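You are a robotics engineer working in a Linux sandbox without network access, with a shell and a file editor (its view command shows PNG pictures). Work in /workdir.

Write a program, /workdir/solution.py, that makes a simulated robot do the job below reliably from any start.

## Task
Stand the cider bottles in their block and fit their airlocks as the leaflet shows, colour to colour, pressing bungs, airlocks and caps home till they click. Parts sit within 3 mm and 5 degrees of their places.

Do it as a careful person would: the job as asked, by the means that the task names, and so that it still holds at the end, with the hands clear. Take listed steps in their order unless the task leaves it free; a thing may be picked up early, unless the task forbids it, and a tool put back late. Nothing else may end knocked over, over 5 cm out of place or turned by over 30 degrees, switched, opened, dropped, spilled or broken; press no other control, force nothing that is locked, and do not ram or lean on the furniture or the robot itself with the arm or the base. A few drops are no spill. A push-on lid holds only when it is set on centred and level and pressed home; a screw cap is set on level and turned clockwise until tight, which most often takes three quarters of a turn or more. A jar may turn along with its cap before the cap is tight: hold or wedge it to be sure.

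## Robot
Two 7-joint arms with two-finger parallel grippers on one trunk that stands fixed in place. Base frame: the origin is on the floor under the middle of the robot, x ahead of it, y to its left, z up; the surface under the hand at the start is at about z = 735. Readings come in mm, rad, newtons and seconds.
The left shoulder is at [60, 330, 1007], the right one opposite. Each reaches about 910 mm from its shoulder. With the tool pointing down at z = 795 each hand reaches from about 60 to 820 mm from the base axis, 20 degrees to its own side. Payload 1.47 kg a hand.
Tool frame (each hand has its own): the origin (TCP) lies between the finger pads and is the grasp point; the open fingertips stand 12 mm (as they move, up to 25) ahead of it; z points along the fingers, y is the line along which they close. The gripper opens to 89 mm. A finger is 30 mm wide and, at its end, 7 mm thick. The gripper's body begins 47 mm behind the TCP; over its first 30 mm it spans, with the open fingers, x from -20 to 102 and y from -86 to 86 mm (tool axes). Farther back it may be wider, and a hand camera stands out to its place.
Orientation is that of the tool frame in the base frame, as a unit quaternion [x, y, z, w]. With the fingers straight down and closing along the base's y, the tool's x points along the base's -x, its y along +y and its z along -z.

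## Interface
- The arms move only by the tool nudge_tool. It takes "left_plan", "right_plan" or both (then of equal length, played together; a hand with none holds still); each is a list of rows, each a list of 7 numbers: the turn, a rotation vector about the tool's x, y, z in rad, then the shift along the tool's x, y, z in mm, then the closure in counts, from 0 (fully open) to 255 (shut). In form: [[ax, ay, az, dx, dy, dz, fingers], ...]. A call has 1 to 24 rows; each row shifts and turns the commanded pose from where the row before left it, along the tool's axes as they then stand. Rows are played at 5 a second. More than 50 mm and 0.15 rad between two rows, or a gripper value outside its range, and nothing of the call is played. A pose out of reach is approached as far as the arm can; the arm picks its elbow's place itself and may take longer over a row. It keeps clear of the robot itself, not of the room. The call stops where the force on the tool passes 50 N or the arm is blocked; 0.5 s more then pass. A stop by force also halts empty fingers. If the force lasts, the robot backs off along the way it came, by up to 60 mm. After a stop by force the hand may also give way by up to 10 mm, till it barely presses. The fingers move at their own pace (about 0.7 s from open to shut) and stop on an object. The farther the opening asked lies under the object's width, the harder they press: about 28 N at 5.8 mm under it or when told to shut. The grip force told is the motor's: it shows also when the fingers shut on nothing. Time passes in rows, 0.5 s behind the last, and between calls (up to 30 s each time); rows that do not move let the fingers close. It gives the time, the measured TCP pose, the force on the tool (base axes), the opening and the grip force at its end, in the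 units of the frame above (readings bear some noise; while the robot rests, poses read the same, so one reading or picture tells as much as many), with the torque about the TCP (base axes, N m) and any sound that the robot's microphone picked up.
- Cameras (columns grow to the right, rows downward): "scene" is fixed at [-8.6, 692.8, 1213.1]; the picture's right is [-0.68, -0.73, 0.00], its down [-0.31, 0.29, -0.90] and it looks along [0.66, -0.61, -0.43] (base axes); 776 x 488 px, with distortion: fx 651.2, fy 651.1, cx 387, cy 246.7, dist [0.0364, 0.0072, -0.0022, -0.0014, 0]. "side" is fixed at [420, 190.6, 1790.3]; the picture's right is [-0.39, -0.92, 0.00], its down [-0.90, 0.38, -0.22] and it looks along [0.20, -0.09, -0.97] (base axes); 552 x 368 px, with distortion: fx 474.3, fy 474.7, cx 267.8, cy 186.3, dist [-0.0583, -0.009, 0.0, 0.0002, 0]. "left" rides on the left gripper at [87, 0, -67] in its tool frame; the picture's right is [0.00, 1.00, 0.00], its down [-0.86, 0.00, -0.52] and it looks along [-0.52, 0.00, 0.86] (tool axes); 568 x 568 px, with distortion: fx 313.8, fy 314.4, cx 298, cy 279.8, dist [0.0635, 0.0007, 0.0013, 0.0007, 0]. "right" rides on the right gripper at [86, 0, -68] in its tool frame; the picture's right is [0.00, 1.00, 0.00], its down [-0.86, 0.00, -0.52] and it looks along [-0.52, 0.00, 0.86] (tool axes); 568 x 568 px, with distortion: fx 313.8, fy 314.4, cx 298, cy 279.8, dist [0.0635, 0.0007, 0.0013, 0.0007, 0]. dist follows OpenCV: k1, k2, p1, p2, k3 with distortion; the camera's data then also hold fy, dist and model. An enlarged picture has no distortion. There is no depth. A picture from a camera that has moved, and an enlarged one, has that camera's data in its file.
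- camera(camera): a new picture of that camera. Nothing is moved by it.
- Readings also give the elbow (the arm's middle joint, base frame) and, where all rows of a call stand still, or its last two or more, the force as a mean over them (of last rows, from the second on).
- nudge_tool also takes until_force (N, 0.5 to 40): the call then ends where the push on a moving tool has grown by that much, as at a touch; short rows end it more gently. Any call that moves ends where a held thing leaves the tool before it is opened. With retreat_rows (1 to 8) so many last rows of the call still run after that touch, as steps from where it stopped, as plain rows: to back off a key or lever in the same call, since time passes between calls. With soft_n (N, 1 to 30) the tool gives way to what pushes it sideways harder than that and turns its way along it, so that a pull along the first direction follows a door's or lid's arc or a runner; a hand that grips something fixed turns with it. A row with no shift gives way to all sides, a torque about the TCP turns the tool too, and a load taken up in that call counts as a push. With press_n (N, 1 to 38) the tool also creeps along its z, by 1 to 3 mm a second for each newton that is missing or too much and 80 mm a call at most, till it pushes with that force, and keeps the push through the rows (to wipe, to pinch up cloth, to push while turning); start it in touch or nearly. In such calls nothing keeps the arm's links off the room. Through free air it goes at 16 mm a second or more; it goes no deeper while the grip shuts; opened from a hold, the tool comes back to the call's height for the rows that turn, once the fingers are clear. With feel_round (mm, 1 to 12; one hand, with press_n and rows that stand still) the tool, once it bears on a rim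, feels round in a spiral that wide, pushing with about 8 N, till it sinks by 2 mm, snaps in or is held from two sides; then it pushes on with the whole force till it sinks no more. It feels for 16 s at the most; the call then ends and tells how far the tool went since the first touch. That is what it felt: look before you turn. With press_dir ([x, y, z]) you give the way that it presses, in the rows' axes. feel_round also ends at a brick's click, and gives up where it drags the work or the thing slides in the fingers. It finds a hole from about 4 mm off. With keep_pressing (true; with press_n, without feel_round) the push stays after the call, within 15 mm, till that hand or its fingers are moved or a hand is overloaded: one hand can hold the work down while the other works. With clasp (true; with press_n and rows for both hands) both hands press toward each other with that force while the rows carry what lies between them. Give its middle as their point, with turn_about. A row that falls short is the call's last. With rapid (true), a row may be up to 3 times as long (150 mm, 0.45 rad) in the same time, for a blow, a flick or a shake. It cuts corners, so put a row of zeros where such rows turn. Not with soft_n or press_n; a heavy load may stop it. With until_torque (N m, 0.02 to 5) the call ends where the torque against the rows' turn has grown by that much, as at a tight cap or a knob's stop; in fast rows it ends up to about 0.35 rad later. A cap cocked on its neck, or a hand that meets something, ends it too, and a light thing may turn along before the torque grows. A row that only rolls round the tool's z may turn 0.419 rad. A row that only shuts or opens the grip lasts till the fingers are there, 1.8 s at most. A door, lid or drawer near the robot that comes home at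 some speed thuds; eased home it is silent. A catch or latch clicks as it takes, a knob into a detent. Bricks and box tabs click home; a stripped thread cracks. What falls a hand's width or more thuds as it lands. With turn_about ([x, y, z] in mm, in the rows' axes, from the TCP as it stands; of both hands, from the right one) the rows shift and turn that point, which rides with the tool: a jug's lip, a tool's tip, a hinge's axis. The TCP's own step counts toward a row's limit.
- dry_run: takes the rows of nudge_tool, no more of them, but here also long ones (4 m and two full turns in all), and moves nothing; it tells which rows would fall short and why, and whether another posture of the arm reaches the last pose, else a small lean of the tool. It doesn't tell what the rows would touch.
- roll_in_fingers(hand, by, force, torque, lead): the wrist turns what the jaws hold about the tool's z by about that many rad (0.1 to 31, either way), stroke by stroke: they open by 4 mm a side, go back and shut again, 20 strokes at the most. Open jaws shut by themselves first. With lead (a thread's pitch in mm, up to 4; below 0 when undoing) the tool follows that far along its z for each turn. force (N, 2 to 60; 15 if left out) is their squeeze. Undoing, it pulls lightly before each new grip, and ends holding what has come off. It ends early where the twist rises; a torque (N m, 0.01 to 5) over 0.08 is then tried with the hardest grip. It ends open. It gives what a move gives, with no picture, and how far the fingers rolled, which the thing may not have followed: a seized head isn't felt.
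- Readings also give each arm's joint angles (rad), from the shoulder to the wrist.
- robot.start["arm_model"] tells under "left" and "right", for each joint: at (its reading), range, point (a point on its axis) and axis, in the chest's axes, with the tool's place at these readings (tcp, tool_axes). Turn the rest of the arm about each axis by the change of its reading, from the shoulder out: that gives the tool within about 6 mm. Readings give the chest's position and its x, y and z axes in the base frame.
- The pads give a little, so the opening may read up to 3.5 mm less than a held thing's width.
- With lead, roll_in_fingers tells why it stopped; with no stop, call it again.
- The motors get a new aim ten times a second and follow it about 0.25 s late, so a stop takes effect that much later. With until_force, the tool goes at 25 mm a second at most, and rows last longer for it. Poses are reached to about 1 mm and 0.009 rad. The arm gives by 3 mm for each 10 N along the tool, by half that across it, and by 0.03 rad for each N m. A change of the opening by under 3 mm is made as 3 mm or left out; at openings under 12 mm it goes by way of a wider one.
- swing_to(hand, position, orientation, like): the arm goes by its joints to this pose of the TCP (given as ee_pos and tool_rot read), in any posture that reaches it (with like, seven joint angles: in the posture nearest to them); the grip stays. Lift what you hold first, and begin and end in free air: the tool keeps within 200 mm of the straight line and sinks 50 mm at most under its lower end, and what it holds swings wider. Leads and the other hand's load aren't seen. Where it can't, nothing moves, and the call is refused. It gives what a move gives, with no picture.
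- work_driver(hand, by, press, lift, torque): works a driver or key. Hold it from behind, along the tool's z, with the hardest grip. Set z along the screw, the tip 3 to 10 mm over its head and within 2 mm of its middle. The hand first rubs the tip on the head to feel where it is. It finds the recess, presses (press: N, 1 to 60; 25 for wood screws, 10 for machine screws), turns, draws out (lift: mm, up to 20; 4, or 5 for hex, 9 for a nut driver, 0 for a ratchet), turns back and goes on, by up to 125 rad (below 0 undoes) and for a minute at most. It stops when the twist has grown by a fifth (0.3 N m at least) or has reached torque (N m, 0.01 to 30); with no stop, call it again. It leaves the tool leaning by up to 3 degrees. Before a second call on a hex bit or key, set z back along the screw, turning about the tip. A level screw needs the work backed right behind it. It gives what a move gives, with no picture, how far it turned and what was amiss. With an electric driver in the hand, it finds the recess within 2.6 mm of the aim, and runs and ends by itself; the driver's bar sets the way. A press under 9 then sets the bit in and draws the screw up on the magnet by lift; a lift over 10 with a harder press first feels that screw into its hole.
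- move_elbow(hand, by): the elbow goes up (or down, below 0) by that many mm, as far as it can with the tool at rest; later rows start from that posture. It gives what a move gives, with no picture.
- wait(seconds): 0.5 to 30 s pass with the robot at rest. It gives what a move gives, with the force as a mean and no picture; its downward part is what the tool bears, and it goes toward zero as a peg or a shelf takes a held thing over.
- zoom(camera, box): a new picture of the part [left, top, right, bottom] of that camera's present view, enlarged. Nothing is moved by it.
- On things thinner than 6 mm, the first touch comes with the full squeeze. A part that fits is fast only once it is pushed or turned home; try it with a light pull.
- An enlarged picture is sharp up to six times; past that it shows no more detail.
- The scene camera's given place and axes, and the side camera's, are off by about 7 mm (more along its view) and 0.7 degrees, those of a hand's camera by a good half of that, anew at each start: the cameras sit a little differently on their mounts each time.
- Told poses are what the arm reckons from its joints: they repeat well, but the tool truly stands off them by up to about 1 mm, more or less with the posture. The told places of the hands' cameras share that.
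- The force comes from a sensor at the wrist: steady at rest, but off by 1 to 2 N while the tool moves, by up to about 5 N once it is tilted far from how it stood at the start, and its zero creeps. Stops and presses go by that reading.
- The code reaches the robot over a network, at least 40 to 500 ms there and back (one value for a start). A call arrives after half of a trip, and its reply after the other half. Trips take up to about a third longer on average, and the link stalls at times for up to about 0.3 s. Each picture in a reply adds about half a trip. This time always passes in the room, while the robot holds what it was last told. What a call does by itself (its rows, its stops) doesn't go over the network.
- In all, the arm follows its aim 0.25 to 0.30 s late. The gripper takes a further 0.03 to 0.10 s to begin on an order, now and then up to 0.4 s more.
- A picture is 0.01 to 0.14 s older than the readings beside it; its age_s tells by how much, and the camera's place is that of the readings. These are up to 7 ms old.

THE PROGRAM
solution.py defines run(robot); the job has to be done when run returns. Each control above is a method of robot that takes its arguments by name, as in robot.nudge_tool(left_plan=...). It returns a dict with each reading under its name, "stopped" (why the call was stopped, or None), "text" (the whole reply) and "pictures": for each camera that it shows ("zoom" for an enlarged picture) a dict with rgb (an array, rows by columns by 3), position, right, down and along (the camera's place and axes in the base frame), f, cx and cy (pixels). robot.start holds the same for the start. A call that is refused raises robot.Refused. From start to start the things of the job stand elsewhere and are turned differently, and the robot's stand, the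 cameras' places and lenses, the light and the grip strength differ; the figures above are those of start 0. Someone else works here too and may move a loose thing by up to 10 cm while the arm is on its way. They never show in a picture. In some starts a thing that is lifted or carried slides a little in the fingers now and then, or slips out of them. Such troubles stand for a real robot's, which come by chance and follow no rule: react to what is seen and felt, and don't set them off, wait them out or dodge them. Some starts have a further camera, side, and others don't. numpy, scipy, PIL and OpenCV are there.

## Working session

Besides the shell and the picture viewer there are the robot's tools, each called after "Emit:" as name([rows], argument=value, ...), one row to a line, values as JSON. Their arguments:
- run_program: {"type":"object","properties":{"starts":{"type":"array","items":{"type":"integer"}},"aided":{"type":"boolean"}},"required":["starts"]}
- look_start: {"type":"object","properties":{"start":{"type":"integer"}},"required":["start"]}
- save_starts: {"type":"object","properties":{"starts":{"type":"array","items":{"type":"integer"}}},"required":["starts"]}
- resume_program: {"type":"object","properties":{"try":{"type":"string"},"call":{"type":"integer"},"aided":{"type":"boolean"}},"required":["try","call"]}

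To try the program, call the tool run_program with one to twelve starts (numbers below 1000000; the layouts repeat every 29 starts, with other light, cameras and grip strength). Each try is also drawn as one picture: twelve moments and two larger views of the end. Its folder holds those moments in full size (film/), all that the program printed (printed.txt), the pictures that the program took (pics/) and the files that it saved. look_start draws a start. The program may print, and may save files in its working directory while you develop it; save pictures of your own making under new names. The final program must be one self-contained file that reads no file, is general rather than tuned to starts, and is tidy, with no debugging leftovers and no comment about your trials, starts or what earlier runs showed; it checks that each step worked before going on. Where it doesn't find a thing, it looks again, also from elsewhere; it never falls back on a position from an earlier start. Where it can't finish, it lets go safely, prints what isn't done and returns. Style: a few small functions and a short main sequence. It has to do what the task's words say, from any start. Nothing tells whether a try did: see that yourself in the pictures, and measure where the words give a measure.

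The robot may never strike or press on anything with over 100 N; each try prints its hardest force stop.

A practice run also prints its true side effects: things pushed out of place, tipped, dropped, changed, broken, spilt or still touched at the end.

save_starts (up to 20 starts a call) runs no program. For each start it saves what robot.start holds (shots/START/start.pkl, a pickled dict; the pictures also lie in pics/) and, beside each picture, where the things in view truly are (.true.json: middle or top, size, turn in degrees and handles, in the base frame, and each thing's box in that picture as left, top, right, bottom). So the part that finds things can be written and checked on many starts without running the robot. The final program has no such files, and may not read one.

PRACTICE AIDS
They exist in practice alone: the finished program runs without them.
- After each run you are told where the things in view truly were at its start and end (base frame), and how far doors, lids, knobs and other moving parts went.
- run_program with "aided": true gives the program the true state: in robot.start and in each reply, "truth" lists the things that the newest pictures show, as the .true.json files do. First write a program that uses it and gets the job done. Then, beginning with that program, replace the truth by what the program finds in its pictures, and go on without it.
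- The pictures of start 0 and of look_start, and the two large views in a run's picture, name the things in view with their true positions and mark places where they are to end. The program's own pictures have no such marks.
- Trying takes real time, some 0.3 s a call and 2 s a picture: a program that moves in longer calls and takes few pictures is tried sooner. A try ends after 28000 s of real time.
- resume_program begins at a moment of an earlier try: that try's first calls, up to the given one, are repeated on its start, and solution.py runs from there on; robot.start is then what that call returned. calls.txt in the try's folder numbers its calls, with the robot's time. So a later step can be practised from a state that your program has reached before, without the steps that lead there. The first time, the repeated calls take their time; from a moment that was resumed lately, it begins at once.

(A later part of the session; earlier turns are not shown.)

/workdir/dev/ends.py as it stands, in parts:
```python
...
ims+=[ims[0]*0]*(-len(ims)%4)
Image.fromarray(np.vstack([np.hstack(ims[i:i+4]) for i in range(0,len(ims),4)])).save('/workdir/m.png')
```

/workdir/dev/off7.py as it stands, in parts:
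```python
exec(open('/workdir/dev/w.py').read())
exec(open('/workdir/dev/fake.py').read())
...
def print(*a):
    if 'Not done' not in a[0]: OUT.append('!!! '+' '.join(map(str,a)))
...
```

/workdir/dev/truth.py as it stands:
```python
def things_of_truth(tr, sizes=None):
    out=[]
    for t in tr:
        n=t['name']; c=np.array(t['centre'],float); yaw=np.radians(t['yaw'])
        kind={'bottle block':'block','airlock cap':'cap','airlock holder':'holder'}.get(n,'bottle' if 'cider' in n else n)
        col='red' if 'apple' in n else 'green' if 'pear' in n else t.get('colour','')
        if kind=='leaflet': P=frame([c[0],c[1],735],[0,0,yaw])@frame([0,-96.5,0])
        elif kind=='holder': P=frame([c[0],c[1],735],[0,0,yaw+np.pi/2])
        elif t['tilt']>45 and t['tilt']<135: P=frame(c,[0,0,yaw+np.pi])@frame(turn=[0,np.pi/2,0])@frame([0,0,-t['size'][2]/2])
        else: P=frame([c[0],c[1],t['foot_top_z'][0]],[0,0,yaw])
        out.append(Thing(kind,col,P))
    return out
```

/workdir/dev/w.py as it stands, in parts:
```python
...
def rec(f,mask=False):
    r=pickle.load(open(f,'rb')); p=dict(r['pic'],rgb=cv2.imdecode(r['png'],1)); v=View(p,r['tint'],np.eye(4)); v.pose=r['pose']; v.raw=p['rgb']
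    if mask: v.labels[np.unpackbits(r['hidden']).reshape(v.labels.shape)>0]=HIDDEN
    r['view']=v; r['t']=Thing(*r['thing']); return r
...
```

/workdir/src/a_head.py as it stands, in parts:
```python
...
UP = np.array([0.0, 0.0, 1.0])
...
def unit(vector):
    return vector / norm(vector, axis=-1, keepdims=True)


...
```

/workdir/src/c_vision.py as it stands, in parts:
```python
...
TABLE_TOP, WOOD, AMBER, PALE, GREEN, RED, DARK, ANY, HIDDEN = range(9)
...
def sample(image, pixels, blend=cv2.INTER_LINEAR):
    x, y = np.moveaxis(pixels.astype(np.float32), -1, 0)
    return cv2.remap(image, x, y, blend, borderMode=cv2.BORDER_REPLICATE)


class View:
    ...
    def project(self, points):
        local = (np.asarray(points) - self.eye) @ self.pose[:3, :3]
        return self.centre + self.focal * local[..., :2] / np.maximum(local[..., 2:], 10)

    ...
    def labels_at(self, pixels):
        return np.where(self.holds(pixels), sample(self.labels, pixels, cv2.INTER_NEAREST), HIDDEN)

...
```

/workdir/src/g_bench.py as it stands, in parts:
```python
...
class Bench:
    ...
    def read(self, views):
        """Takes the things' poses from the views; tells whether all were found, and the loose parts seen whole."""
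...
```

View /workdir/m2.png

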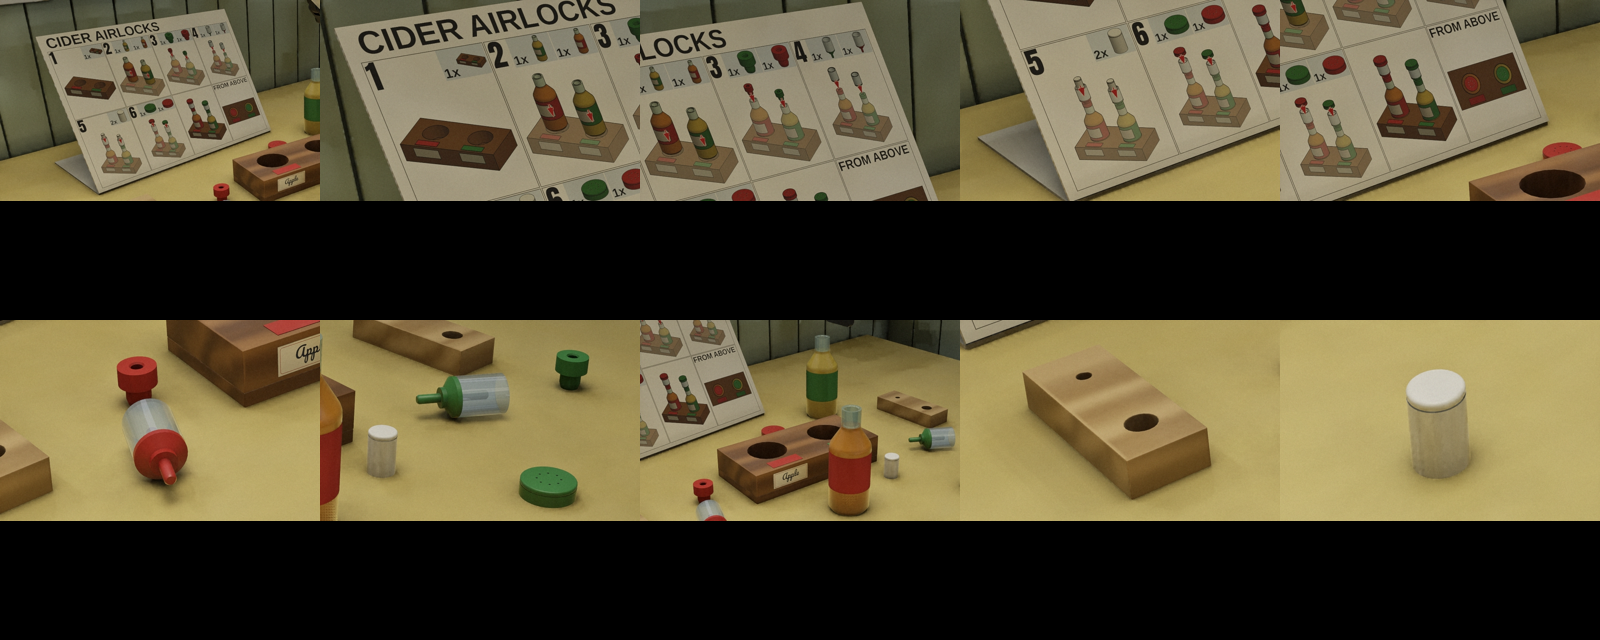

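View /workdir/start0/pics/000_scene.png

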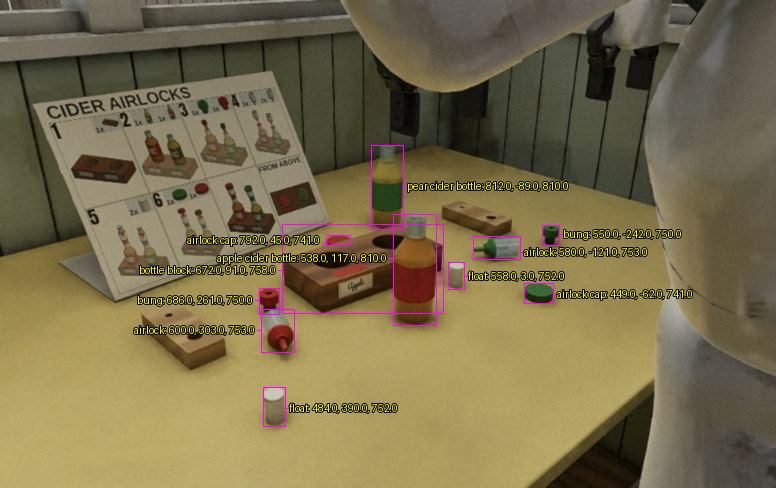

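View /workdir/runs/003_start0/z4_zoom.png

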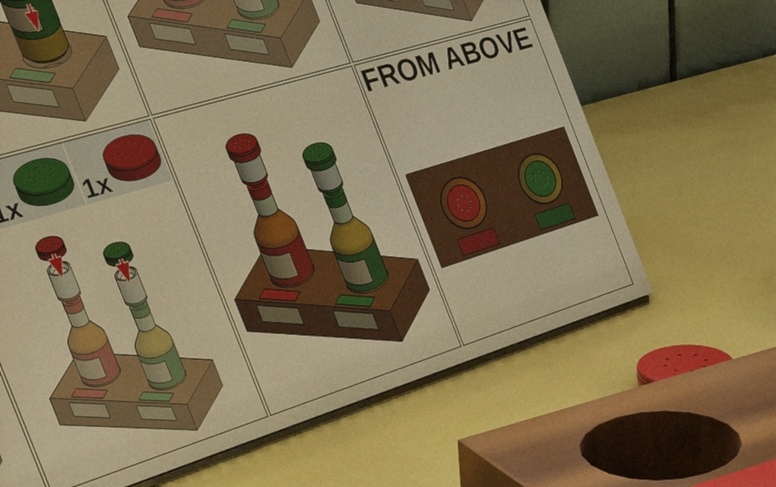

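```bash
cd /workdir; cat > dev/lb1.py <<'E'
exec(open('/workdir/dev/w.py').read())
A=np.radians(np.arange(0,360,.5)); H=np.arange(92,30,-.25)
out=[]
for col,name in (('red','apple'),('green','pear')):
    S=np.zeros((len(H),len(A),3)); N=np.zeros(len(A))+1e-6
    for f in sorted(glob.glob('/workdir/runs/02[14]_start*/*_loc_bottle.pkl')):
        r=rec(f,True)
        if r['t'].colour!=col: continue
        t=[t for t in r['truth'] if name in t['name']]
        if not t or t[0]['tilt']>1: continue
        v=r['view']; c=r['result'][:3,3]; a=A+np.radians(t[0]['yaw'])
        n=np.c_[np.cos(a),np.sin(a),0*a]; P=c+29.4*n[None]+H[:,None,None]*UP
        px=v.project(P); d=unit(v.eye-P[len(H)//2]); w=np.sum(d*n,1)
        ok=(w>.3)&(v.labels_at(px)!=HIDDEN).all(0)
        S+=sample(v.rgb,px)*ok[:,None]; N+=ok
    out.append(np.clip(S/N[:,None]*1.3,0,255).astype(np.uint8)); print(N.min(),N.max())
im=np.vstack(out); im=cv2.resize(im,None,fx=2,fy=1.5)
for x in range(0,360,30): cv2.putText(im,str(x),(x*4,12),0,.45,(255,255,0)); cv2.line(im,(x*4,12),(x*4,24),(255,255,0))
for h in range(40,92,10): cv2.putText(im,str(h),(0,int((92-h)*6)+4),0,.45,(255,255,0))
Image.fromarray(im).save('/workdir/m.png')
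E
OMP_NUM_THREADS=1 python3 dev/lb1.py
```

```text
1e-06 14.000001000000001
6.000001 13.000001000000001
```

View /workdir/m.png

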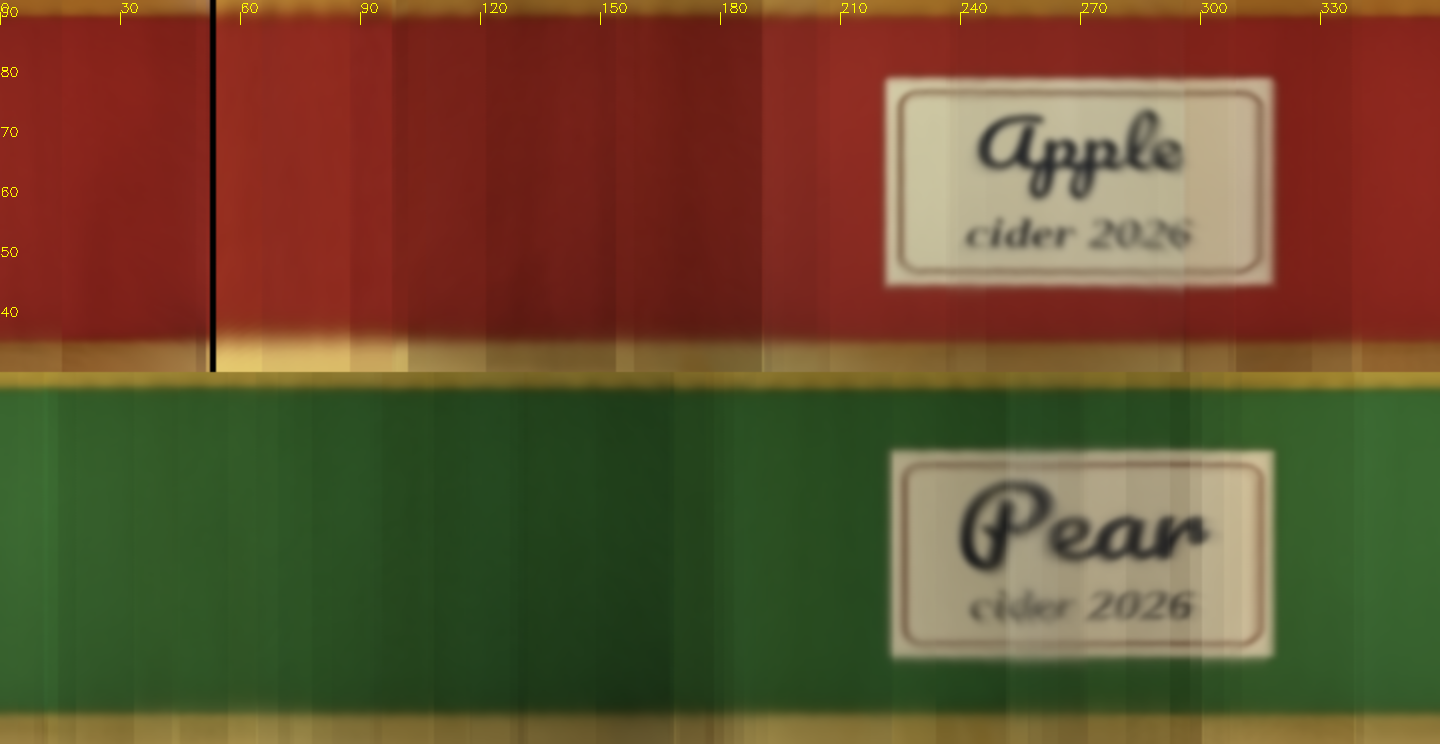

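```bash
cd /workdir; ls; wc -l src/*; cat dev/mkf.sh dev/mkd.sh; cat src/g_bench.py
```

```text
__pycache__
dev
m.png
m2.png
m_side0.png
m_side1.png
mont.py
pics
runs
shots
solution.py
src
start0
tab.py
tab.txt
   88 src/a_head.py
  118 src/b_things.py
  210 src/c_vision.py
  172 src/c_world.py
  172 src/d_arm.py
  290 src/e_plan.py
  158 src/f_look.py
   95 src/g_bench.py
  291 src/h_job.py
 1594 total
#!/bin/bash
# final build
cd /workdir; python3 - <<'P'
import glob
open('solution.py','w').write('\n\n\n'.join(open(m).read().strip('\n') for m in sorted(glob.glob('src/*.py')))+'\n')
P
python3 -m py_compile solution.py
#!/bin/bash
# dev build: all modules plus logging hook
cd /workdir; (for m in src/*.py; do cat $m; echo; echo; done; cat dev/hook.py "$@") > solution.py; python3 -m py_compile solution.py
# ---------------------------------------------------------------- the bench

COLOURS = ('red', 'green')
# The leaflet's steps: each part, what takes it, that thing's height and the depth to which the part goes in.
STEPS = {'bottle': ('block', 46, 34), 'bung': ('bottle', 150, 16), 'airlock': ('bung', 30, 20),
         'float': ('airlock', 75, 41), 'cap': ('airlock', 75, 9)}
FLOAT_FALL = 19
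SOUGHT = [('bottle', 'red'), ('bottle', 'green'), ('holder', ''), ('holder', ''),
          *itertools.product(('airlock', 'cap', 'bung'), COLOURS), ('float', ''), ('float', '')]


class Bench:
    """What is known of the table: the block, the parts fitted on it, the loose things and the leaflet."""

    def __init__(self, arms):
        self.arms, self.block, self.doubted = arms, None, None
        self.fitted, self.unclicked = {}, []
        self.others = [Thing('clutter', '', frame((300, 0, TABLE)))]

    @property
    def things(self):
        return [thing for thing in (self.block, *self.fitted.values(), *self.others) if thing]

    def stack(self, colour):
        return [part for (_, side), part in self.fitted.items() if side == colour]

    def socket(self, kind, colour):
        return self.fitted.get((STEPS[kind][0], colour), self.block)

    def mouth(self, kind, colour):
        """The middle of the opening that takes this part."""
        hole = HOLES[colour] if kind == 'bottle' else 0
        return apply(self.socket(kind, colour).pose, hole + STEPS[kind][1] * UP)

    def seat(self, kind, colour):
        return frame(self.mouth(kind, colour) - STEPS[kind][2] * UP)

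    def release(self, kind, colour):
        """Where the hand lets go of the part: a float falls the last of the way."""
        return shifted(self.seat(kind, colour), FLOAT_FALL * (kind == 'float') * UP)

    def loose(self, kind, colour):
        """The part for this side; of the floats, the nearer one."""
        parts = [part for part in self.others if part.kind == kind and part.colour in (colour, '')]
        if not parts:
            raise Trouble(f'no {colour} {kind} is to be seen')
        return min(parts, key=lambda part: norm(part.middle - self.mouth(kind, colour)))

    def enter(self, part, colour):
        part.pose = self.seat(part.kind, colour)
        self.others.remove(part)
        self.fitted[part.kind, colour] = part

    def confirm(self, arm, thing, *how):
        """Locates a thing of the assembly; if it is not in its place, the next survey seeks it on the table."""
        self.doubted = thing
        locate(arm, thing, *how)
        self.doubted = None

    def survey(self, thorough):
        """Finds everything anew, with a second round of views if asked or if something is not well seen."""
        views = []
        for lookouts in (LOOKOUTS, MORE_LOOKOUTS):
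            views += [view for arm in self.arms for view in tour(arm, lookouts, self.things)]
            if self.read([view.copy() for view in views]) and not thorough:
                break
        self.doubted = None
        if not self.block:
            raise Trouble('the block is not to be seen')

    def read(self, views):
        """Takes the things' poses from the views; tells whether all were found, and the loose parts seen whole."""
        block, leaflet = find('block', '', views, []), find_leaflet(views)
        if not block:
            return False
        for part in self.fitted.values():
            part.pose = block.pose @ inv(self.block.pose) @ part.pose
        self.block, self.others = block, [leaflet] if leaflet else []
        for thing in self.things:
            explain(thing, views)
        missing = list(SOUGHT)
        for part in self.fitted.values():
            missing.remove((part.kind, part.colour))
        for kind, colour in list(missing):
            thing = find(kind, colour, views, self.things)
            if thing:
                missing.remove((kind, colour))
                self.others.append(thing)
                explain(thing, views)
        for place, part in list(self.fitted.items()):
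            fallen = part is self.doubted and find(part.kind, part.colour, views, self.things)
            if fallen:
                del self.fitted[place]
                self.others.append(fallen)
        return leaflet and not missing and all(is_shown(part, views) for part in self.others if part.kind in STEPS)
```

```bash
cd /workdir; cat src/h_job.py
```

```text
# ---------------------------------------------------------------- handling parts

TRIES = 14
GENTLE, FIRM = (8, 11, 14, 17, 20), (24, 28, 33, 38)
# The parts that click, with the opening at which the fingertips bear on their tops.
TAMP_OPENING = {'bung': 8, 'airlock': 27, 'cap': 10}


def let_go(arm, things=()):
    """Opens the fingers by stages, so that they do not flick the load, and draws back."""
    width = arm.width
    for opening in (width - 2.4, width + 0.8, max(opening_at(arm.pose, arm.load, things), width + min(SLACKS))):
        arm.open_to(opening)
    arm.load = None
    arm.slide(arm.aim @ BACK)


def set_down(arm, things):
    """Lowers the load straight down till it bears, and lets go."""
    part = arm.load
    if arm.width > 5:
        arm.slide(lowered(part, arm.load_pose, TABLE - 6) @ arm.grasp, step=3, until_force=4)
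    part.pose = at_rest(part, arm.load_pose)
    let_go(arm, things)


def close_on(arm, part, grasp, things):
    """Goes the last of the way to the part, makes sure that it is still there and shuts the fingers."""
    arm.slide(part.pose @ grasp @ BACK)
    if not arm.slide(part.pose @ grasp, until_force=8):
        raise Trouble(f'the hand met something on its way to the {part}')
    locate(arm, part, things, table_play(part, 1))
    if norm((arm.pose - part.pose @ grasp)[:2, 3]) > 3:
        arm.slide(part.pose @ grasp, step=3, until_force=8)
    error, opening = inv(arm.pose) @ part.pose @ grasp, arm.width
    arm.open_to(0)
    if arm.width < 5:
        arm.open_to(opening)
        raise Trouble(f'the fingers missed the {part}')
    arm.load, arm.grasp = part, grasp @ inv(frame(error[:3, 3] * (1, 0, 1), turn_of(error) * (0, 1, 0)))


def pick(move, part, things):
    """Takes hold of the part and lifts it; gives False if a close look shows it the other way round."""
    arm, part.pose = move.arm, move.tool @ inv(move.grasp)
    park(arm.other, things)
    arm.open_to(opening_at(move.tool, part, things))
    arm.shunned.append(move.tool)
    travel(arm, move.tool @ BACK, things, move.joints)
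    if not inspect(arm, part, things):
        return False
    try:
        close_on(arm, part, move.grasp, things)
        arm.slide(shifted(arm.aim, LIFT))
        check_grip(arm)
    except Trouble:
        set_down(arm, things) if arm.load else arm.slide(move.tool @ BACK)
        raise
    arm.shunned.pop()
    return True


def best_reach(arm, poses, things, supports=()):
    """The easiest of these poses for the load, spun as suits the arm, and the arm's posture there."""
    move = cheapest(Reaches(arm, arm.load, shifted(pose, 3 * UP), things, supports, arm.grasp[None]).best()
                    for pose in poses)
    if move.cost == np.inf:
        raise Trouble(f'the {arm.load} cannot be set down as it is held')
    return shifted(move.tool, -3 * UP) @ inv(arm.grasp), move.joints


def line_up(arm, pose, height, joints, things):
    """Brings the load this high over the pose, with a last look at how it is held."""
    travel(arm, shifted(pose @ arm.grasp, LIFT), things, joints)
    arm.slide(shifted(pose @ arm.grasp, height * UP))
    check_grip(arm)
    arm.slide(shifted(pose @ arm.grasp, height * UP), step=5)


def put_down(arm, poses, things):
    pose, joints = best_reach(arm, poses, things)
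    line_up(arm, pose, 10, joints, things)
    set_down(arm, things)


def vantage(arm, tool, joints, mouth, things):
    """A pose and posture near these from which the camera sees the mouth past the hand and its load."""
    eye, poses = arm.camera.mount[:3, 3], [shifted(tool, LIFT)]
    pitches = (0,) if arm.load.kind == 'bottle' else (0, -0.3, 0.3, -0.6, 0.6)
    for pitch, angle, distance in itertools.product(pitches, (0.05, 0.2, 0.35, 0.5), (180, 230, 280, 340)):
        turned = tool @ frame(turn=(0, pitch, 0))
        target = apply(turned, eye + distance * np.array([-np.sin(angle), 0, np.cos(angle)]))
        poses.append(shifted(turned, mouth - target))
    poses = np.array(poses)
    postures, reached = arm.chain.approach(poses, np.tile(joints, (len(poses), 1)))
    balls = arm.balls(postures, poses)
    others = [thing for thing in things if thing is not arm.load]
    usable = reached & (gap(others, balls) > 15) & (table_gap(balls) > 15) & (room_gap(balls, arm.other) > 10)
    rim = mouth + lathe((2, PINCH[arm.load.kind].width / 2 + 8))
    merits = -0.1 * norm(postures - joints, axis=1)
    for index, pose in enumerate(poses):
        lines = sight_lines(apply(pose, eye), rim)
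        seen = np.all([thing.distance(lines).min(1) > 1 for thing in (arm.load.at(pose @ inv(arm.grasp)), *others)], 0)
        sight = mouth - apply(pose, eye)
        ahead = unit(sight) @ pose[:3, 2] > 0.6
        merits[index] += 2 * seen.mean() * ahead - 0.6 * unit(sight)[2] - 0.002 * norm(sight)
    best = np.argmax(np.where(usable, merits, -np.inf))
    return poses[best], postures[best]


def push_down(arm, force, **options):
    """Pushes straight down with this force; gives the reply."""
    reply = arm.play([np.zeros(6)] * 8, press_n=force, press_dir=(-arm.pose[2, :3]).tolist(), **options)
    arm.aim = arm.pose
    return reply


def press(arm, forces):
    """Presses ever harder; tells whether there was a click."""
    height = arm.pose[2, 3]
    for force in forces:
        reply = push_down(arm, force, soft_n=2)
        if 'snap' in (reply.get('heard') or ''):
            return True
        if reply['stopped'] or arm.pose[2, 3] < height - 8:
            break
    return False


def tamp(arms, part, things):
    """Presses a part that sits in its socket home with the fingertips; tells whether it clicked."""
    opening = TAMP_OPENING[part.kind]
    touches = np.array([tool_pose((part.height + 3.5) * UP, 0, tilt)
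                        @ frame((12.3 * np.sign(tilt), 0, 3.5 - fingertip(opening)))
                        for tilt in np.radians(range(-60, 61, 15))])
    move = cheapest(Reaches(arm, part, part.pose, things, grasps=touches).best() for arm in arms)
    if move.cost == np.inf:
        raise Trouble(f'no hand can get at the top of the {part}')
    arm, touch = move.arm, inv(part.pose) @ move.tool
    park(arm.other, things)
    arm.open_to(opening)
    travel(arm, shifted(move.tool, LIFT), things, move.joints)
    locate(arm, part, things, (2, 2, 1, 0, 0, 0))
    arm.slide(shifted(part.pose @ touch, 25 * UP))
    clicked = not arm.slide(shifted(part.pose @ touch, -6 * UP), step=3, until_force=4) and press(arm, GENTLE + FIRM)
    arm.slide(shifted(arm.aim, LIFT))
    return clicked


def aim_at_socket(arm, colour, bench):
    """Looks at the load's socket and lines the load up over it; gives the pose at which to let go."""
    kind, things = arm.load.kind, bench.things
    pose, joints = best_reach(arm, [bench.release(kind, colour)], things, bench.stack(colour))
    lookout, posture = vantage(arm, pose @ arm.grasp, joints, bench.mouth(kind, colour), things)
    travel(arm, lookout, things, posture)
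    spread, radius = ((4, 4, 0.7, 0, 0, 0.02), 110) if kind == 'bottle' else ((4, 4, 0.7, 0.012, 0.012, 0), 45)
    bench.confirm(arm, bench.socket(kind, colour), things, spread, bench.mouth(kind, colour), radius)
    pose[:3, 3] = bench.release(kind, colour)[:3, 3]
    line_up(arm, pose, bench.mouth(kind, colour)[2] - pose[2, 3] + 10, joints, things)
    return pose


def is_seen_at(arm, seat):
    """Whether a look at the load shows it upright at its seat."""
    with suppress(Trouble):
        check_grip(arm)
        return norm((arm.load_pose - seat)[:3, 3]) < 4.5 and angle_between(arm.load_pose[:3, 2], UP) < 0.07
    return False


def is_stuck(arm, free_force):
    """Draws the load up a little; if the bottle's weight comes along, sets it back and says so."""
    start = arm.pose
    arm.slide(shifted(arm.aim, 15 * UP), step=3)
    stuck = arm.read('force')[2] < free_force - 1.2
    if stuck:
        arm.slide(start, step=3, until_force=8)
    return stuck


def insert(arm, colour, bench):
    """Brings the load into its socket, by sight and then also by feel; tells whether it clicked."""
    kind = arm.load.kind
    for attempt in range(3):
        pose = aim_at_socket(arm, colour, bench)
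        free_force = arm.read('force')[2]
        arm.slide(shifted(pose @ arm.grasp, (0 if kind == 'float' else -6) * UP), step=3, until_force=4)
        if attempt and kind != 'float' and arm.load_pose[2, 3] > pose[2, 3] + 4.5:
            push_down(arm, 10, feel_round=4)
        entered = arm.width > 5 and arm.load_pose[2, 3] < pose[2, 3] + 4.5
        if kind in TAMP_OPENING:
            if entered and press(arm, GENTLE):
                return True
            if entered and is_seen_at(arm, pose) or is_stuck(arm, free_force):
                return press(arm, FIRM)
        elif entered:
            return False
        arm.slide(shifted(pose @ arm.grasp, LIFT))
        check_grip(arm)
    raise Trouble(f'the {arm.load} will not go in')


def fetch(kind, colour, bench):
    """Gets a part into a hand that can fit it, by way of better spots on the table where need be."""
    part = bench.loose(kind, colour)
    for _ in range(6):
        move = plan_move(bench.arms, part, bench.release(kind, colour), bench.things, bench.stack(colour))
        if pick(move, part, bench.things):
            if move.spot is None:
                return move.arm
            put_down(move.arm, [move.spot], bench.things)
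    raise Trouble(f'the {part} cannot be brought into a useful grip')


def fit(kind, colour, bench):
    """Fits one part, sees that it sits in its place and presses it till it has clicked."""
    if (kind, colour) not in bench.fitted:
        if kind != 'bottle' and (STEPS[kind][0], colour) not in bench.fitted:
            fit(STEPS[kind][0], colour, bench)
        arm = fetch(kind, colour, bench)
        part = arm.load
        if not insert(arm, colour, bench) and kind in TAMP_OPENING:
            bench.unclicked.append(part)
        let_go(arm)
        bench.enter(part, colour)
        bench.confirm(arm, part, [], (2, 2, 0.7, 0, 0, 0))
    part = bench.fitted[kind, colour]
    if part in bench.unclicked and tamp(bench.arms, part, bench.things):
        bench.unclicked.remove(part)


def make_room(kind, bench):
    """Moves loose parts aside that would be hard to get at once the parts of this kind are fitted."""
    coming = [Thing(kind, colour, bench.seat(kind, colour)) for colour in COLOURS]
    for part in [thing for thing in bench.others if thing.kind in STEPS]:
        cost = direct_move(bench.arms, part, part.pose, None, bench.things + coming).cost
        if cost > 5 and cost > direct_move(bench.arms, part, part.pose, None, bench.things).cost + 2:
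            move = relay_move(bench.arms, part, None, bench.things, coming=coming)
            if move.cost < np.inf and pick(move, part, bench.things):
                put_down(move.arm, [move.spot], bench.things)


def free_hands(bench):
    """Puts down whatever a hand still holds: at a free spot or, failing that, where the hand is."""
    for arm in bench.arms:
        if arm.load and arm.width > 5:
            with suppress(Trouble):
                spots = free_spots(arm.load, bench.things)
                put_down(arm, [pose for spot in spots for pose in put_poses(arm.load, spot)], bench.things)
        if arm.load and arm.width > 5:
            set_down(arm, bench.things)
        arm.load = None


def persist(bench, step, *arguments):
    """Does a step; after trouble, frees the hands, looks at everything again and tries anew."""
    for attempt in range(TRIES):
        try:
            if attempt or not bench.block:
                free_hands(bench)
                bench.survey(thorough=attempt > 1)
            return step(*arguments, bench)
        except Trouble as trouble:
            print(f'Trouble: {trouble}.')
    raise Trouble('too many tries')


def finish(bench):
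    """Takes the hands clear, empty, and tells what is not done."""
    with suppress(Trouble):
        free_hands(bench)
    for arm in bench.arms:
        with suppress(Trouble):
            park(arm, bench.things)
    for kind, colour in itertools.product(STEPS, COLOURS):
        if (kind, colour) not in bench.fitted:
            print(f'Not done: the {kind} of the {colour} side is not fitted.')
        elif bench.fitted[kind, colour] in bench.unclicked:
            print(f'Not sure: the {colour} {kind} was pressed hard, but no click was heard.')


def run(robot):
    readings = dict(robot.start)
    left, right = Arm(robot, 'left', readings), Arm(robot, 'right', readings)
    left.other, right.other = right, left
    bench = Bench([left, right])
    with suppress(Trouble):
        for kind, colour in itertools.product(STEPS, COLOURS):
            persist(bench, make_room, kind)
            persist(bench, fit, kind, colour)
    finish(bench)
```

```bash
cd /workdir; cat src/a_head.py src/b_things.py src/c_vision.py
```

```text
"""Stands two cider bottles in their block and fits bungs, airlocks, floats and caps.

Lengths are in mm and poses are 4x4 matrices in the base frame. A part's own frame has its
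origin under the part's middle and z up, as the part stands when it is assembled.
"""
import copy
import itertools
from collections import namedtuple
from contextlib import suppress
from dataclasses import dataclass

import cv2
import numpy as np
from numpy.linalg import inv, norm
from scipy.spatial.transform import Rotation

UP = np.array([0.0, 0.0, 1.0])
TABLE = 735.0


class Trouble(Exception):
    """A step did not go as planned."""


# ---------------------------------------------------------------- geometry

def frame(position=(0, 0, 0), turn=(0, 0, 0)):
    """The pose with this position and rotation vector."""
    pose = np.eye(4)
    pose[:3, :3] = Rotation.from_rotvec(turn).as_matrix()
    pose[:3, 3] = position
    return pose


def framed(position, axes):
    """The pose with this position and these x, y and z axes."""
    return frame(position, Rotation.from_matrix(np.transpose(axes)).as_rotvec())


def turn_of(poses):
    return Rotation.from_matrix(poses[..., :3, :3]).as_rotvec()


def yawed(angle):
    return frame(turn=(0, 0, angle))


def shifted(pose, offset):
    return frame(offset) @ pose


def apply(pose, points):
    return np.asarray(points, float) @ pose[:3, :3].T + pose[:3, 3]


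def unit(vector):
    return vector / norm(vector, axis=-1, keepdims=True)


def wrap(angle):
    return (angle + np.pi) % (2 * np.pi) - np.pi


def angle_between(a, b):
    return float(np.arccos(np.clip(unit(a) @ unit(b), -1, 1)))


def heading(vector):
    return float(np.arctan2(vector[1], vector[0]))


def first(items):
    return items[0]


def circle(count):
    return np.arange(count) * 2 * np.pi / count


def lathe(*profile):
    """Points on the circles (height, radius) about z."""
    c, s = np.cos(circle(40)), np.sin(circle(40))
    return np.vstack([np.column_stack([r * c, r * s, np.full(40, h)]) for h, r in profile])


def box(xs, ys, zs):
    return np.array(list(itertools.product(xs, ys, zs)), float)

# ---------------------------------------------------------------- the things

HOLES = {'red': (-56, 5.8, 0), 'green': (56, 5.8, 0)}

# Each shape is a stack of convex pieces; 'colour' stands for the part's own red or green.
# Flat pieces are rims and marks that show in pictures.
SHAPES = {
    'bottle': [('any', lathe((0, 27), (3, 29), (35, 29))),
               ('colour', lathe((35, 29.3), (88.3, 29.3))),
               ('amber', lathe((88.3, 29), (95, 29), (111.5, 21.3), (127, 12.8))),
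               ('glass', lathe((127, 13.5), (150, 13.5))),
               ('rim', lathe((150.1, 13.5))),
               ('rim', lathe((150.2, 10.6)))],
    'bung': [('colour', lathe((0, 7.5), (3.8, 8.8), (16, 8.8))),
             ('colour', lathe((16, 14), (30, 14))),
             ('colour', lathe((30.1, 14))),
             ('any', lathe((30.2, 5.5)))],
    'airlock': [('colour', lathe((0, 2.9), (1.5, 4), (20, 4))),
                ('colour', lathe((20, 9), (24, 9))),
                ('colour', lathe((24, 9), (30, 17.5), (34, 17.5))),
                ('glass', lathe((34, 17.5), (75, 17.5))),
                ('rim', lathe((75.1, 17.5))),
                ('rim', lathe((75.2, 14.8))),
                ('rim', lathe((34.1, 4), (61, 4)))],
    'float': [('pale', lathe((0, 11.2), (31.7, 11.1))),
              ('pale', lathe((31.7, 11.1), (34, 11.1), (34.7, 10.8), (35, 10.1))),
              ('pale', lathe((-0.1, 11.2))),
              ('pale', lathe((-0.2, 8.8)))],
    'cap': [('colour', lathe((0, 21), (9, 21))),
            ('colour', lathe((9, 21.1), (11.9, 21.1), (12.7, 20.7), (13, 20))),
            ('colour', lathe((-0.1, 21))),
            ('colour', lathe((-0.2, 18.8)))],
    'block': [('wood', box((-115, 115), (-55, 55), (0, 46))),
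              ('red', box((-82, -30), (-50, -31), (46.3,))),
              ('green', box((30, 82), (-50, -31), (46.3,))),
              ('any', lathe((46.1, 30.4)) + HOLES['red']),
              ('any', lathe((46.1, 30.4)) + HOLES['green'])],
    'holder': [('wood', box((-65, 65), (-25, 25), (0, 26)))],
    'leaflet': [('pale', box((-210, 210), (y, 195), (0, 1.9 * (y + 35)))) for y in range(0, 140, 35)],
    'clutter': [('any', box((0, 700), (-800, 800), (0, 160)))],
}
BOXES = ('block', 'holder', 'leaflet', 'clutter')
# These look alike both ways up but for the bore in their lower end, which is their last piece.
CUPS = ('float', 'cap')


@dataclass(eq=False)
class Thing:
    kind: str
    colour: str = ''
    pose: np.ndarray = None

    def __str__(self):
        return f'{self.colour} {self.kind}'.strip()

    @property
    def shape(self):
        """Each piece's material and its points in the thing's own frame."""
        return [(self.colour if material == 'colour' else material, points) for material, points in SHAPES[self.kind]]

    @property
    def points(self):
        return np.vstack([points for _, points in SHAPES[self.kind]])

    @property
    def height(self):
        return self.points[:, 2].max()

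    @property
    def middle(self):
        return apply(self.pose, self.height / 2 * UP)

    def at(self, pose):
        return Thing(self.kind, self.colour, pose)

    def turned_over(self):
        return self.at(self.pose @ frame(self.height * UP, (np.pi, 0, 0)))

    def distance(self, points):
        """How far the points lie outside the boxes or cylinders round the pieces."""
        x, y, z = np.tensordot(self.pose[:3, :3].T, np.moveaxis(points - self.pose[:3, 3], -1, 0), 1)
        local = np.array([x, y, z] if self.kind in BOXES else [np.sqrt(x * x + y * y), z])
        distances = []
        for material, corners in SHAPES[self.kind]:
            low, high = (bound[-len(local):].reshape(-1, *[1] * x.ndim) for bound in (corners.min(0), corners.max(0)))
            if high[-1] > low[-1] and material != 'rim':
                beyond = np.maximum(local - high, low - local)
                distances.append(np.sqrt(np.sum(np.maximum(beyond, 0) ** 2, 0)) + np.minimum(beyond.max(0), 0))
        return np.min(distances, 0)

    def balls(self):
        """Small balls (x, y, z, radius) on the part's rims, in its own frame."""
        return np.insert(self.points[::5], 3, 3, axis=1)


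def fingertip(width):
    """How far the fingertips stand ahead of the TCP at this opening."""
    return np.sqrt(55 ** 2 - (width / 2 - 9) ** 2) - 30.22


def finger_shape(width):
    """The fingers' pads, plates and links in the tool frame."""
    tip, side, bend = fingertip(width), 0.507 * width - 0.19, np.linspace(0, np.pi / 2, 5)
    pieces = []
    for inner, outer, back, half, corner in ((0, 1.4, 0.33, 14.73, 3.1), (1.4, 6.15, 0, 16.68, 4),
                                             (6.15, 13.14, 11, 8.36, 0.4)):
        rim = [*zip(half + corner * (np.cos(bend) - 1), tip - back + corner * (np.sin(bend) - 1)), (half, tip - 38)]
        points = np.vstack([box((-x, x), (side + inner, side + outer), (z,)) for x, z in rim])
        pieces += [('dark', points), ('dark', points * [1, -1, 1])]
    return pieces


def hand_shape(width):
    """All of the hand that its camera sees."""
    tip, side = fingertip(width), width / 2
    link = np.vstack([box((-14, 14), (side, side + 22), (tip - 32,)), box((-20, 20), (0, 66), (-55,))])
    return finger_shape(width) + [('dark', link), ('dark', link * [1, -1, 1]),
                                  ('dark', box((0, 42), (-120, 120), (-60, -46)))]
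# ---------------------------------------------------------------- pictures

TABLE_TOP, WOOD, AMBER, PALE, GREEN, RED, DARK, ANY, HIDDEN = range(9)
LABELS = {'wood': WOOD, 'amber': AMBER, 'pale': PALE, 'green': GREEN, 'red': RED, 'dark': DARK, 'any': ANY,
          'glass': PALE, 'rim': ANY}
SEE_THROUGH = ('glass', 'rim')


def chroma(rgb):
    """Log ratios of red and of blue to green, and the brightness."""
    smooth = cv2.GaussianBlur(rgb.astype(np.float32), (0, 0), 0.8) + 8
    red, green, blue = cv2.split(smooth)
    return np.log(red / green), np.log(blue / green), smooth.max(2)


def table_tint(rgb):
    red, blue, _ = chroma(rgb)
    yellow = (np.abs(red - 0.09) < 0.12) & (np.abs(blue + 0.45) < 0.17)
    return np.median(red[yellow]), np.median(blue[yellow])


def classify(rgb, tint):
    """The material of each pixel, judged against the table's colour; between table and pale it is left open."""
    red, blue, light = chroma(rgb)
    blue -= tint[1]
    warm = red - tint[0] + 0.3 * blue
    tests = (warm > 0.06, blue < -0.22, (blue > 0.14) & (warm < 0.07), warm < -0.17, warm > 0.4,
             (light < np.where(blue > 0.17, 70, 48)) & (np.abs(warm) < 0.2))
    labels = np.where(blue > 0.07, np.uint8(ANY), np.uint8(TABLE_TOP))
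    for label, test in enumerate(tests, WOOD):
        labels[test] = label
    return labels


def sample(image, pixels, blend=cv2.INTER_LINEAR):
    x, y = np.moveaxis(pixels.astype(np.float32), -1, 0)
    return cv2.remap(image, x, y, blend, borderMode=cv2.BORDER_REPLICATE)


class View:
    """A picture without distortion, with its camera's pose and its pixels' materials."""

    def __init__(self, picture, tint, correction):
        self.focal = np.array([picture['f'], picture.get('fy', picture['f'])])
        self.centre = np.array([picture['cx'], picture['cy']])
        self.told = framed(picture['position'], [picture[axis] for axis in ('right', 'down', 'along')])
        self.pose = self.told @ correction
        rgb = picture['rgb']
        shown = np.ones(rgb.shape[:2], np.uint8)
        if 'dist' in picture:
            lens = np.diag([*self.focal, 1.0])
            lens[:2, 2] = self.centre
            grid = cv2.initUndistortRectifyMap(lens, np.array(picture['dist']), None, lens, rgb.shape[1::-1],
                                               cv2.CV_32FC1)
            rgb = cv2.remap(rgb, *grid, cv2.INTER_LINEAR, borderMode=cv2.BORDER_REPLICATE)
            shown = cv2.remap(shown, *grid, cv2.INTER_NEAREST)
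        self.labels = np.where(shown, classify(rgb, tint), np.uint8(HIDDEN))
        self.rgb = cv2.GaussianBlur(rgb.astype(np.float32), (0, 0), 0.7 if 'dist' in picture else 1.1)
        self.size = np.array(self.labels.shape[::-1])

    def copy(self):
        twin = copy.copy(self)
        twin.labels = self.labels.copy()
        return twin

    @property
    def eye(self):
        return self.pose[:3, 3]

    def project(self, points):
        local = (np.asarray(points) - self.eye) @ self.pose[:3, :3]
        return self.centre + self.focal * local[..., :2] / np.maximum(local[..., 2:], 10)

    def ray(self, pixels):
        flat = (pixels - self.centre) / self.focal
        return unit(np.append(flat, np.ones_like(flat[..., :1]), -1) @ self.pose[:3, :3].T)

    def scale(self, point):
        """Millimetres a pixel at this point."""
        return max((point - self.eye) @ self.pose[:3, 2], 10) / self.focal[0]

    def holds(self, pixels, border=0):
        return np.all((pixels >= border) & (pixels <= self.size - 1 - border), -1)

    def labels_at(self, pixels):
        return np.where(self.holds(pixels), sample(self.labels, pixels, cv2.INTER_NEAREST), HIDDEN)

    def silhouettes(self, shape, pose):
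        """Each piece's material, the pixels round it and their points, the nearest piece first."""
        height = (self.eye - pose[:3, 3]) @ pose[:3, 2]
        for material, points in sorted(shape, key=lambda piece: abs(piece[1][:, 2].mean() - height)):
            pixels = self.project(apply(pose, points))
            hull = cv2.convexHull(pixels.astype(np.float32), returnPoints=False)[:, 0]
            yield material, pixels[hull], points[hull]

    def hide(self, shape, pose, margin):
        for _, pixels, _ in self.silhouettes(shape, pose):
            fill(self.labels, pixels, HIDDEN, margin)


def fill(image, pixels, value, margin=0):
    corners = np.round(np.clip(pixels, -2000, 2000) * 16).astype(np.int32)
    cv2.fillConvexPoly(image, corners, value, shift=4)
    if margin:
        cv2.polylines(image, [corners], True, value, 2 * margin + 1, shift=4)


# ---------------------------------------------------------------- laying shapes on edges

class Outline:
    """Points on a shape's visible outlines in a view, and the edges that the picture shows near each."""

    def __init__(self, view, shape, pose, reach):
        self.view = view
        self.grain = view.scale(apply(pose, shape[0][1].mean(0)))
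        covered = (view.labels == HIDDEN).astype(np.uint8)
        found = []
        for material, pixels, points in view.silhouettes(shape, pose):
            sides = np.roll(pixels, -1, 0) - pixels
            lengths = np.append(0, np.cumsum(norm(sides, axis=1)))
            at = np.interp(np.linspace(0, lengths[-1], 90, endpoint=False), lengths, np.arange(len(lengths)))
            index = np.minimum(at.astype(int), len(sides) - 1)
            spots = points[index] + (at - index)[:, None] * (np.roll(points, -1, 0) - points)[index]
            seen = view.project(apply(pose, spots))
            shown = view.holds(seen, 3) & (sample(covered, seen[None], cv2.INTER_NEAREST)[0] == 0)
            label = ANY if LABELS[material] == PALE else LABELS[material]
            weight = np.sqrt(lengths[-1] * self.grain / 90)
            found.append(np.column_stack([spots, unit(sides[index, ::-1] * [1, -1] + 1e-9),
                                          np.full((90, 2), (label, weight))])[shown])
            if material not in SEE_THROUGH:
                fill(covered, pixels, 1, 2)
        found = np.vstack(found)
        self.points, self.normals, self.weights = found[:, :3], found[:, 3:5], found[:, 6]
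        self.pixels = view.project(apply(pose, self.points))
        self.offsets, self.strengths = np.zeros((2, len(found), 4))
        if len(found):
            self.search(found[:, 5:6], int(reach / self.grain) + 4)

    def search(self, materials, span):
        """The four strongest edges along each normal that have the right material inside."""
        rays = self.pixels[:, None] + self.normals[:, None] * np.arange(-span - 2, span + 3)[:, None]
        colours = sample(self.view.rgb, rays)
        steps = norm(colours[:, 2:] - colours[:, :-2], axis=2) / (colours[:, 1:-1].max(2) + 50)
        before, step, after = steps[:, :-2], steps[:, 1:-1], steps[:, 2:]
        labels = self.view.labels_at(rays)
        inside = labels[:, :-4]
        fitting = np.select([(inside == materials) | (materials == ANY), inside == ANY], [1, 0.5], 0.15)
        fitting *= (labels[:, 2:-2] != HIDDEN) & ((materials != DARK) | (labels[:, 4:] != DARK))
        strengths = ((step >= before) & (step > after)) * fitting * step ** 2 / (step ** 2 + 0.07 ** 2)
        offsets = np.arange(-span, span + 1) + (after - before) / np.maximum(4 * step - 2 * before - 2 * after, 1e-6)
        best = np.argsort(-strengths, 1)[:, :4]
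        self.strengths = np.take_along_axis(strengths, best, 1)
        self.offsets = np.clip(np.take_along_axis(offsets, best, 1), -span - 1, span + 1) * self.grain

    def shifts(self, pose):
        """How far each point moves along its normal, in mm, when the shape takes this pose."""
        return np.sum((self.view.project(apply(pose, self.points)) - self.pixels) * self.normals, 1) * self.grain


def align(sights, place, spread, reaches):
    """The offsets that best lay shapes on the pictures' edges, and the share of outline then matched.

    sights lists a view and a shape for each pose that place(offsets) gives; spread tells how
    large each offset is likely to be.
    """
    spread = np.array(spread, float)
    offsets, share = np.zeros(len(spread)), 0.0
    guesses = np.random.default_rng(0).normal(size=(1200, len(spread))) * np.linspace(0, 1.6, 1200)[:, None]
    for reach in reaches:
        outlines = [Outline(*sight, pose, reach) for sight, pose in zip(sights, place(offsets * spread))]
        edges, strengths, weights = (np.concatenate([getattr(outline, name) for outline in outlines])
                                     for name in ('offsets', 'strengths', 'weights'))
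        if len(edges) < 12:
            return offsets * spread, 0.0
        grains = np.concatenate([np.full((len(outline.points), 1), outline.grain) for outline in outlines])
        slopes = 100 * np.column_stack([
            np.concatenate([outline.shifts(pose) for outline, pose in zip(outlines, place((offsets + probe) * spread))])
            for probe in 0.01 * np.eye(len(spread))])

        def support(step, width):
            errors = edges - (step @ slopes.T)[..., None]
            return strengths / (1 + (errors / np.hypot(width, 0.6 * grains)) ** 2) ** 2

        step = np.zeros(len(spread))
        if reach == reaches[0]:
            merits = support(guesses, reach / 6).max(2) @ weights / weights.sum()
            step = guesses[np.argmax(merits - 0.004 * np.sum(guesses ** 2, 1))]
        for width in reach * np.array([0.3, 0.3, 0.25, 0.2, 0.15, 0.15]) + 0.15:
            votes = support(step, width)
            nearest = edges[np.arange(len(edges)), votes.argmax(1)]
            trust = 0.06 * weights * votes.max(1) / (0.12 + 0.3 * grains[:, 0]) ** 2
            step = np.linalg.solve(slopes.T @ (trust[:, None] * slopes) + np.eye(len(spread)),
                                   slopes.T @ (trust * nearest) - offsets)
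        offsets = offsets + step
        share = support(step, 0.7).max(1) @ weights / weights.sum()
    return offsets * spread, share


def refine(thing, views, spread, reaches=(8, 3, 1.5), pivot=None, shape=None):
    """The thing's pose as the views show it, shifted and turned about a pivot, and the share matched."""
    pivot = frame(thing.middle) if pivot is None else pivot
    free = np.flatnonzero(spread)

    def place(offsets):
        change = np.zeros(6)
        change[free] = offsets
        return [pivot @ frame(change[:3], change[3:]) @ inv(pivot) @ thing.pose] * len(views)

    offsets, share = align([(view, shape or thing.shape) for view in views], place, np.array(spread)[free], reaches)
    return place(offsets)[0], share
```

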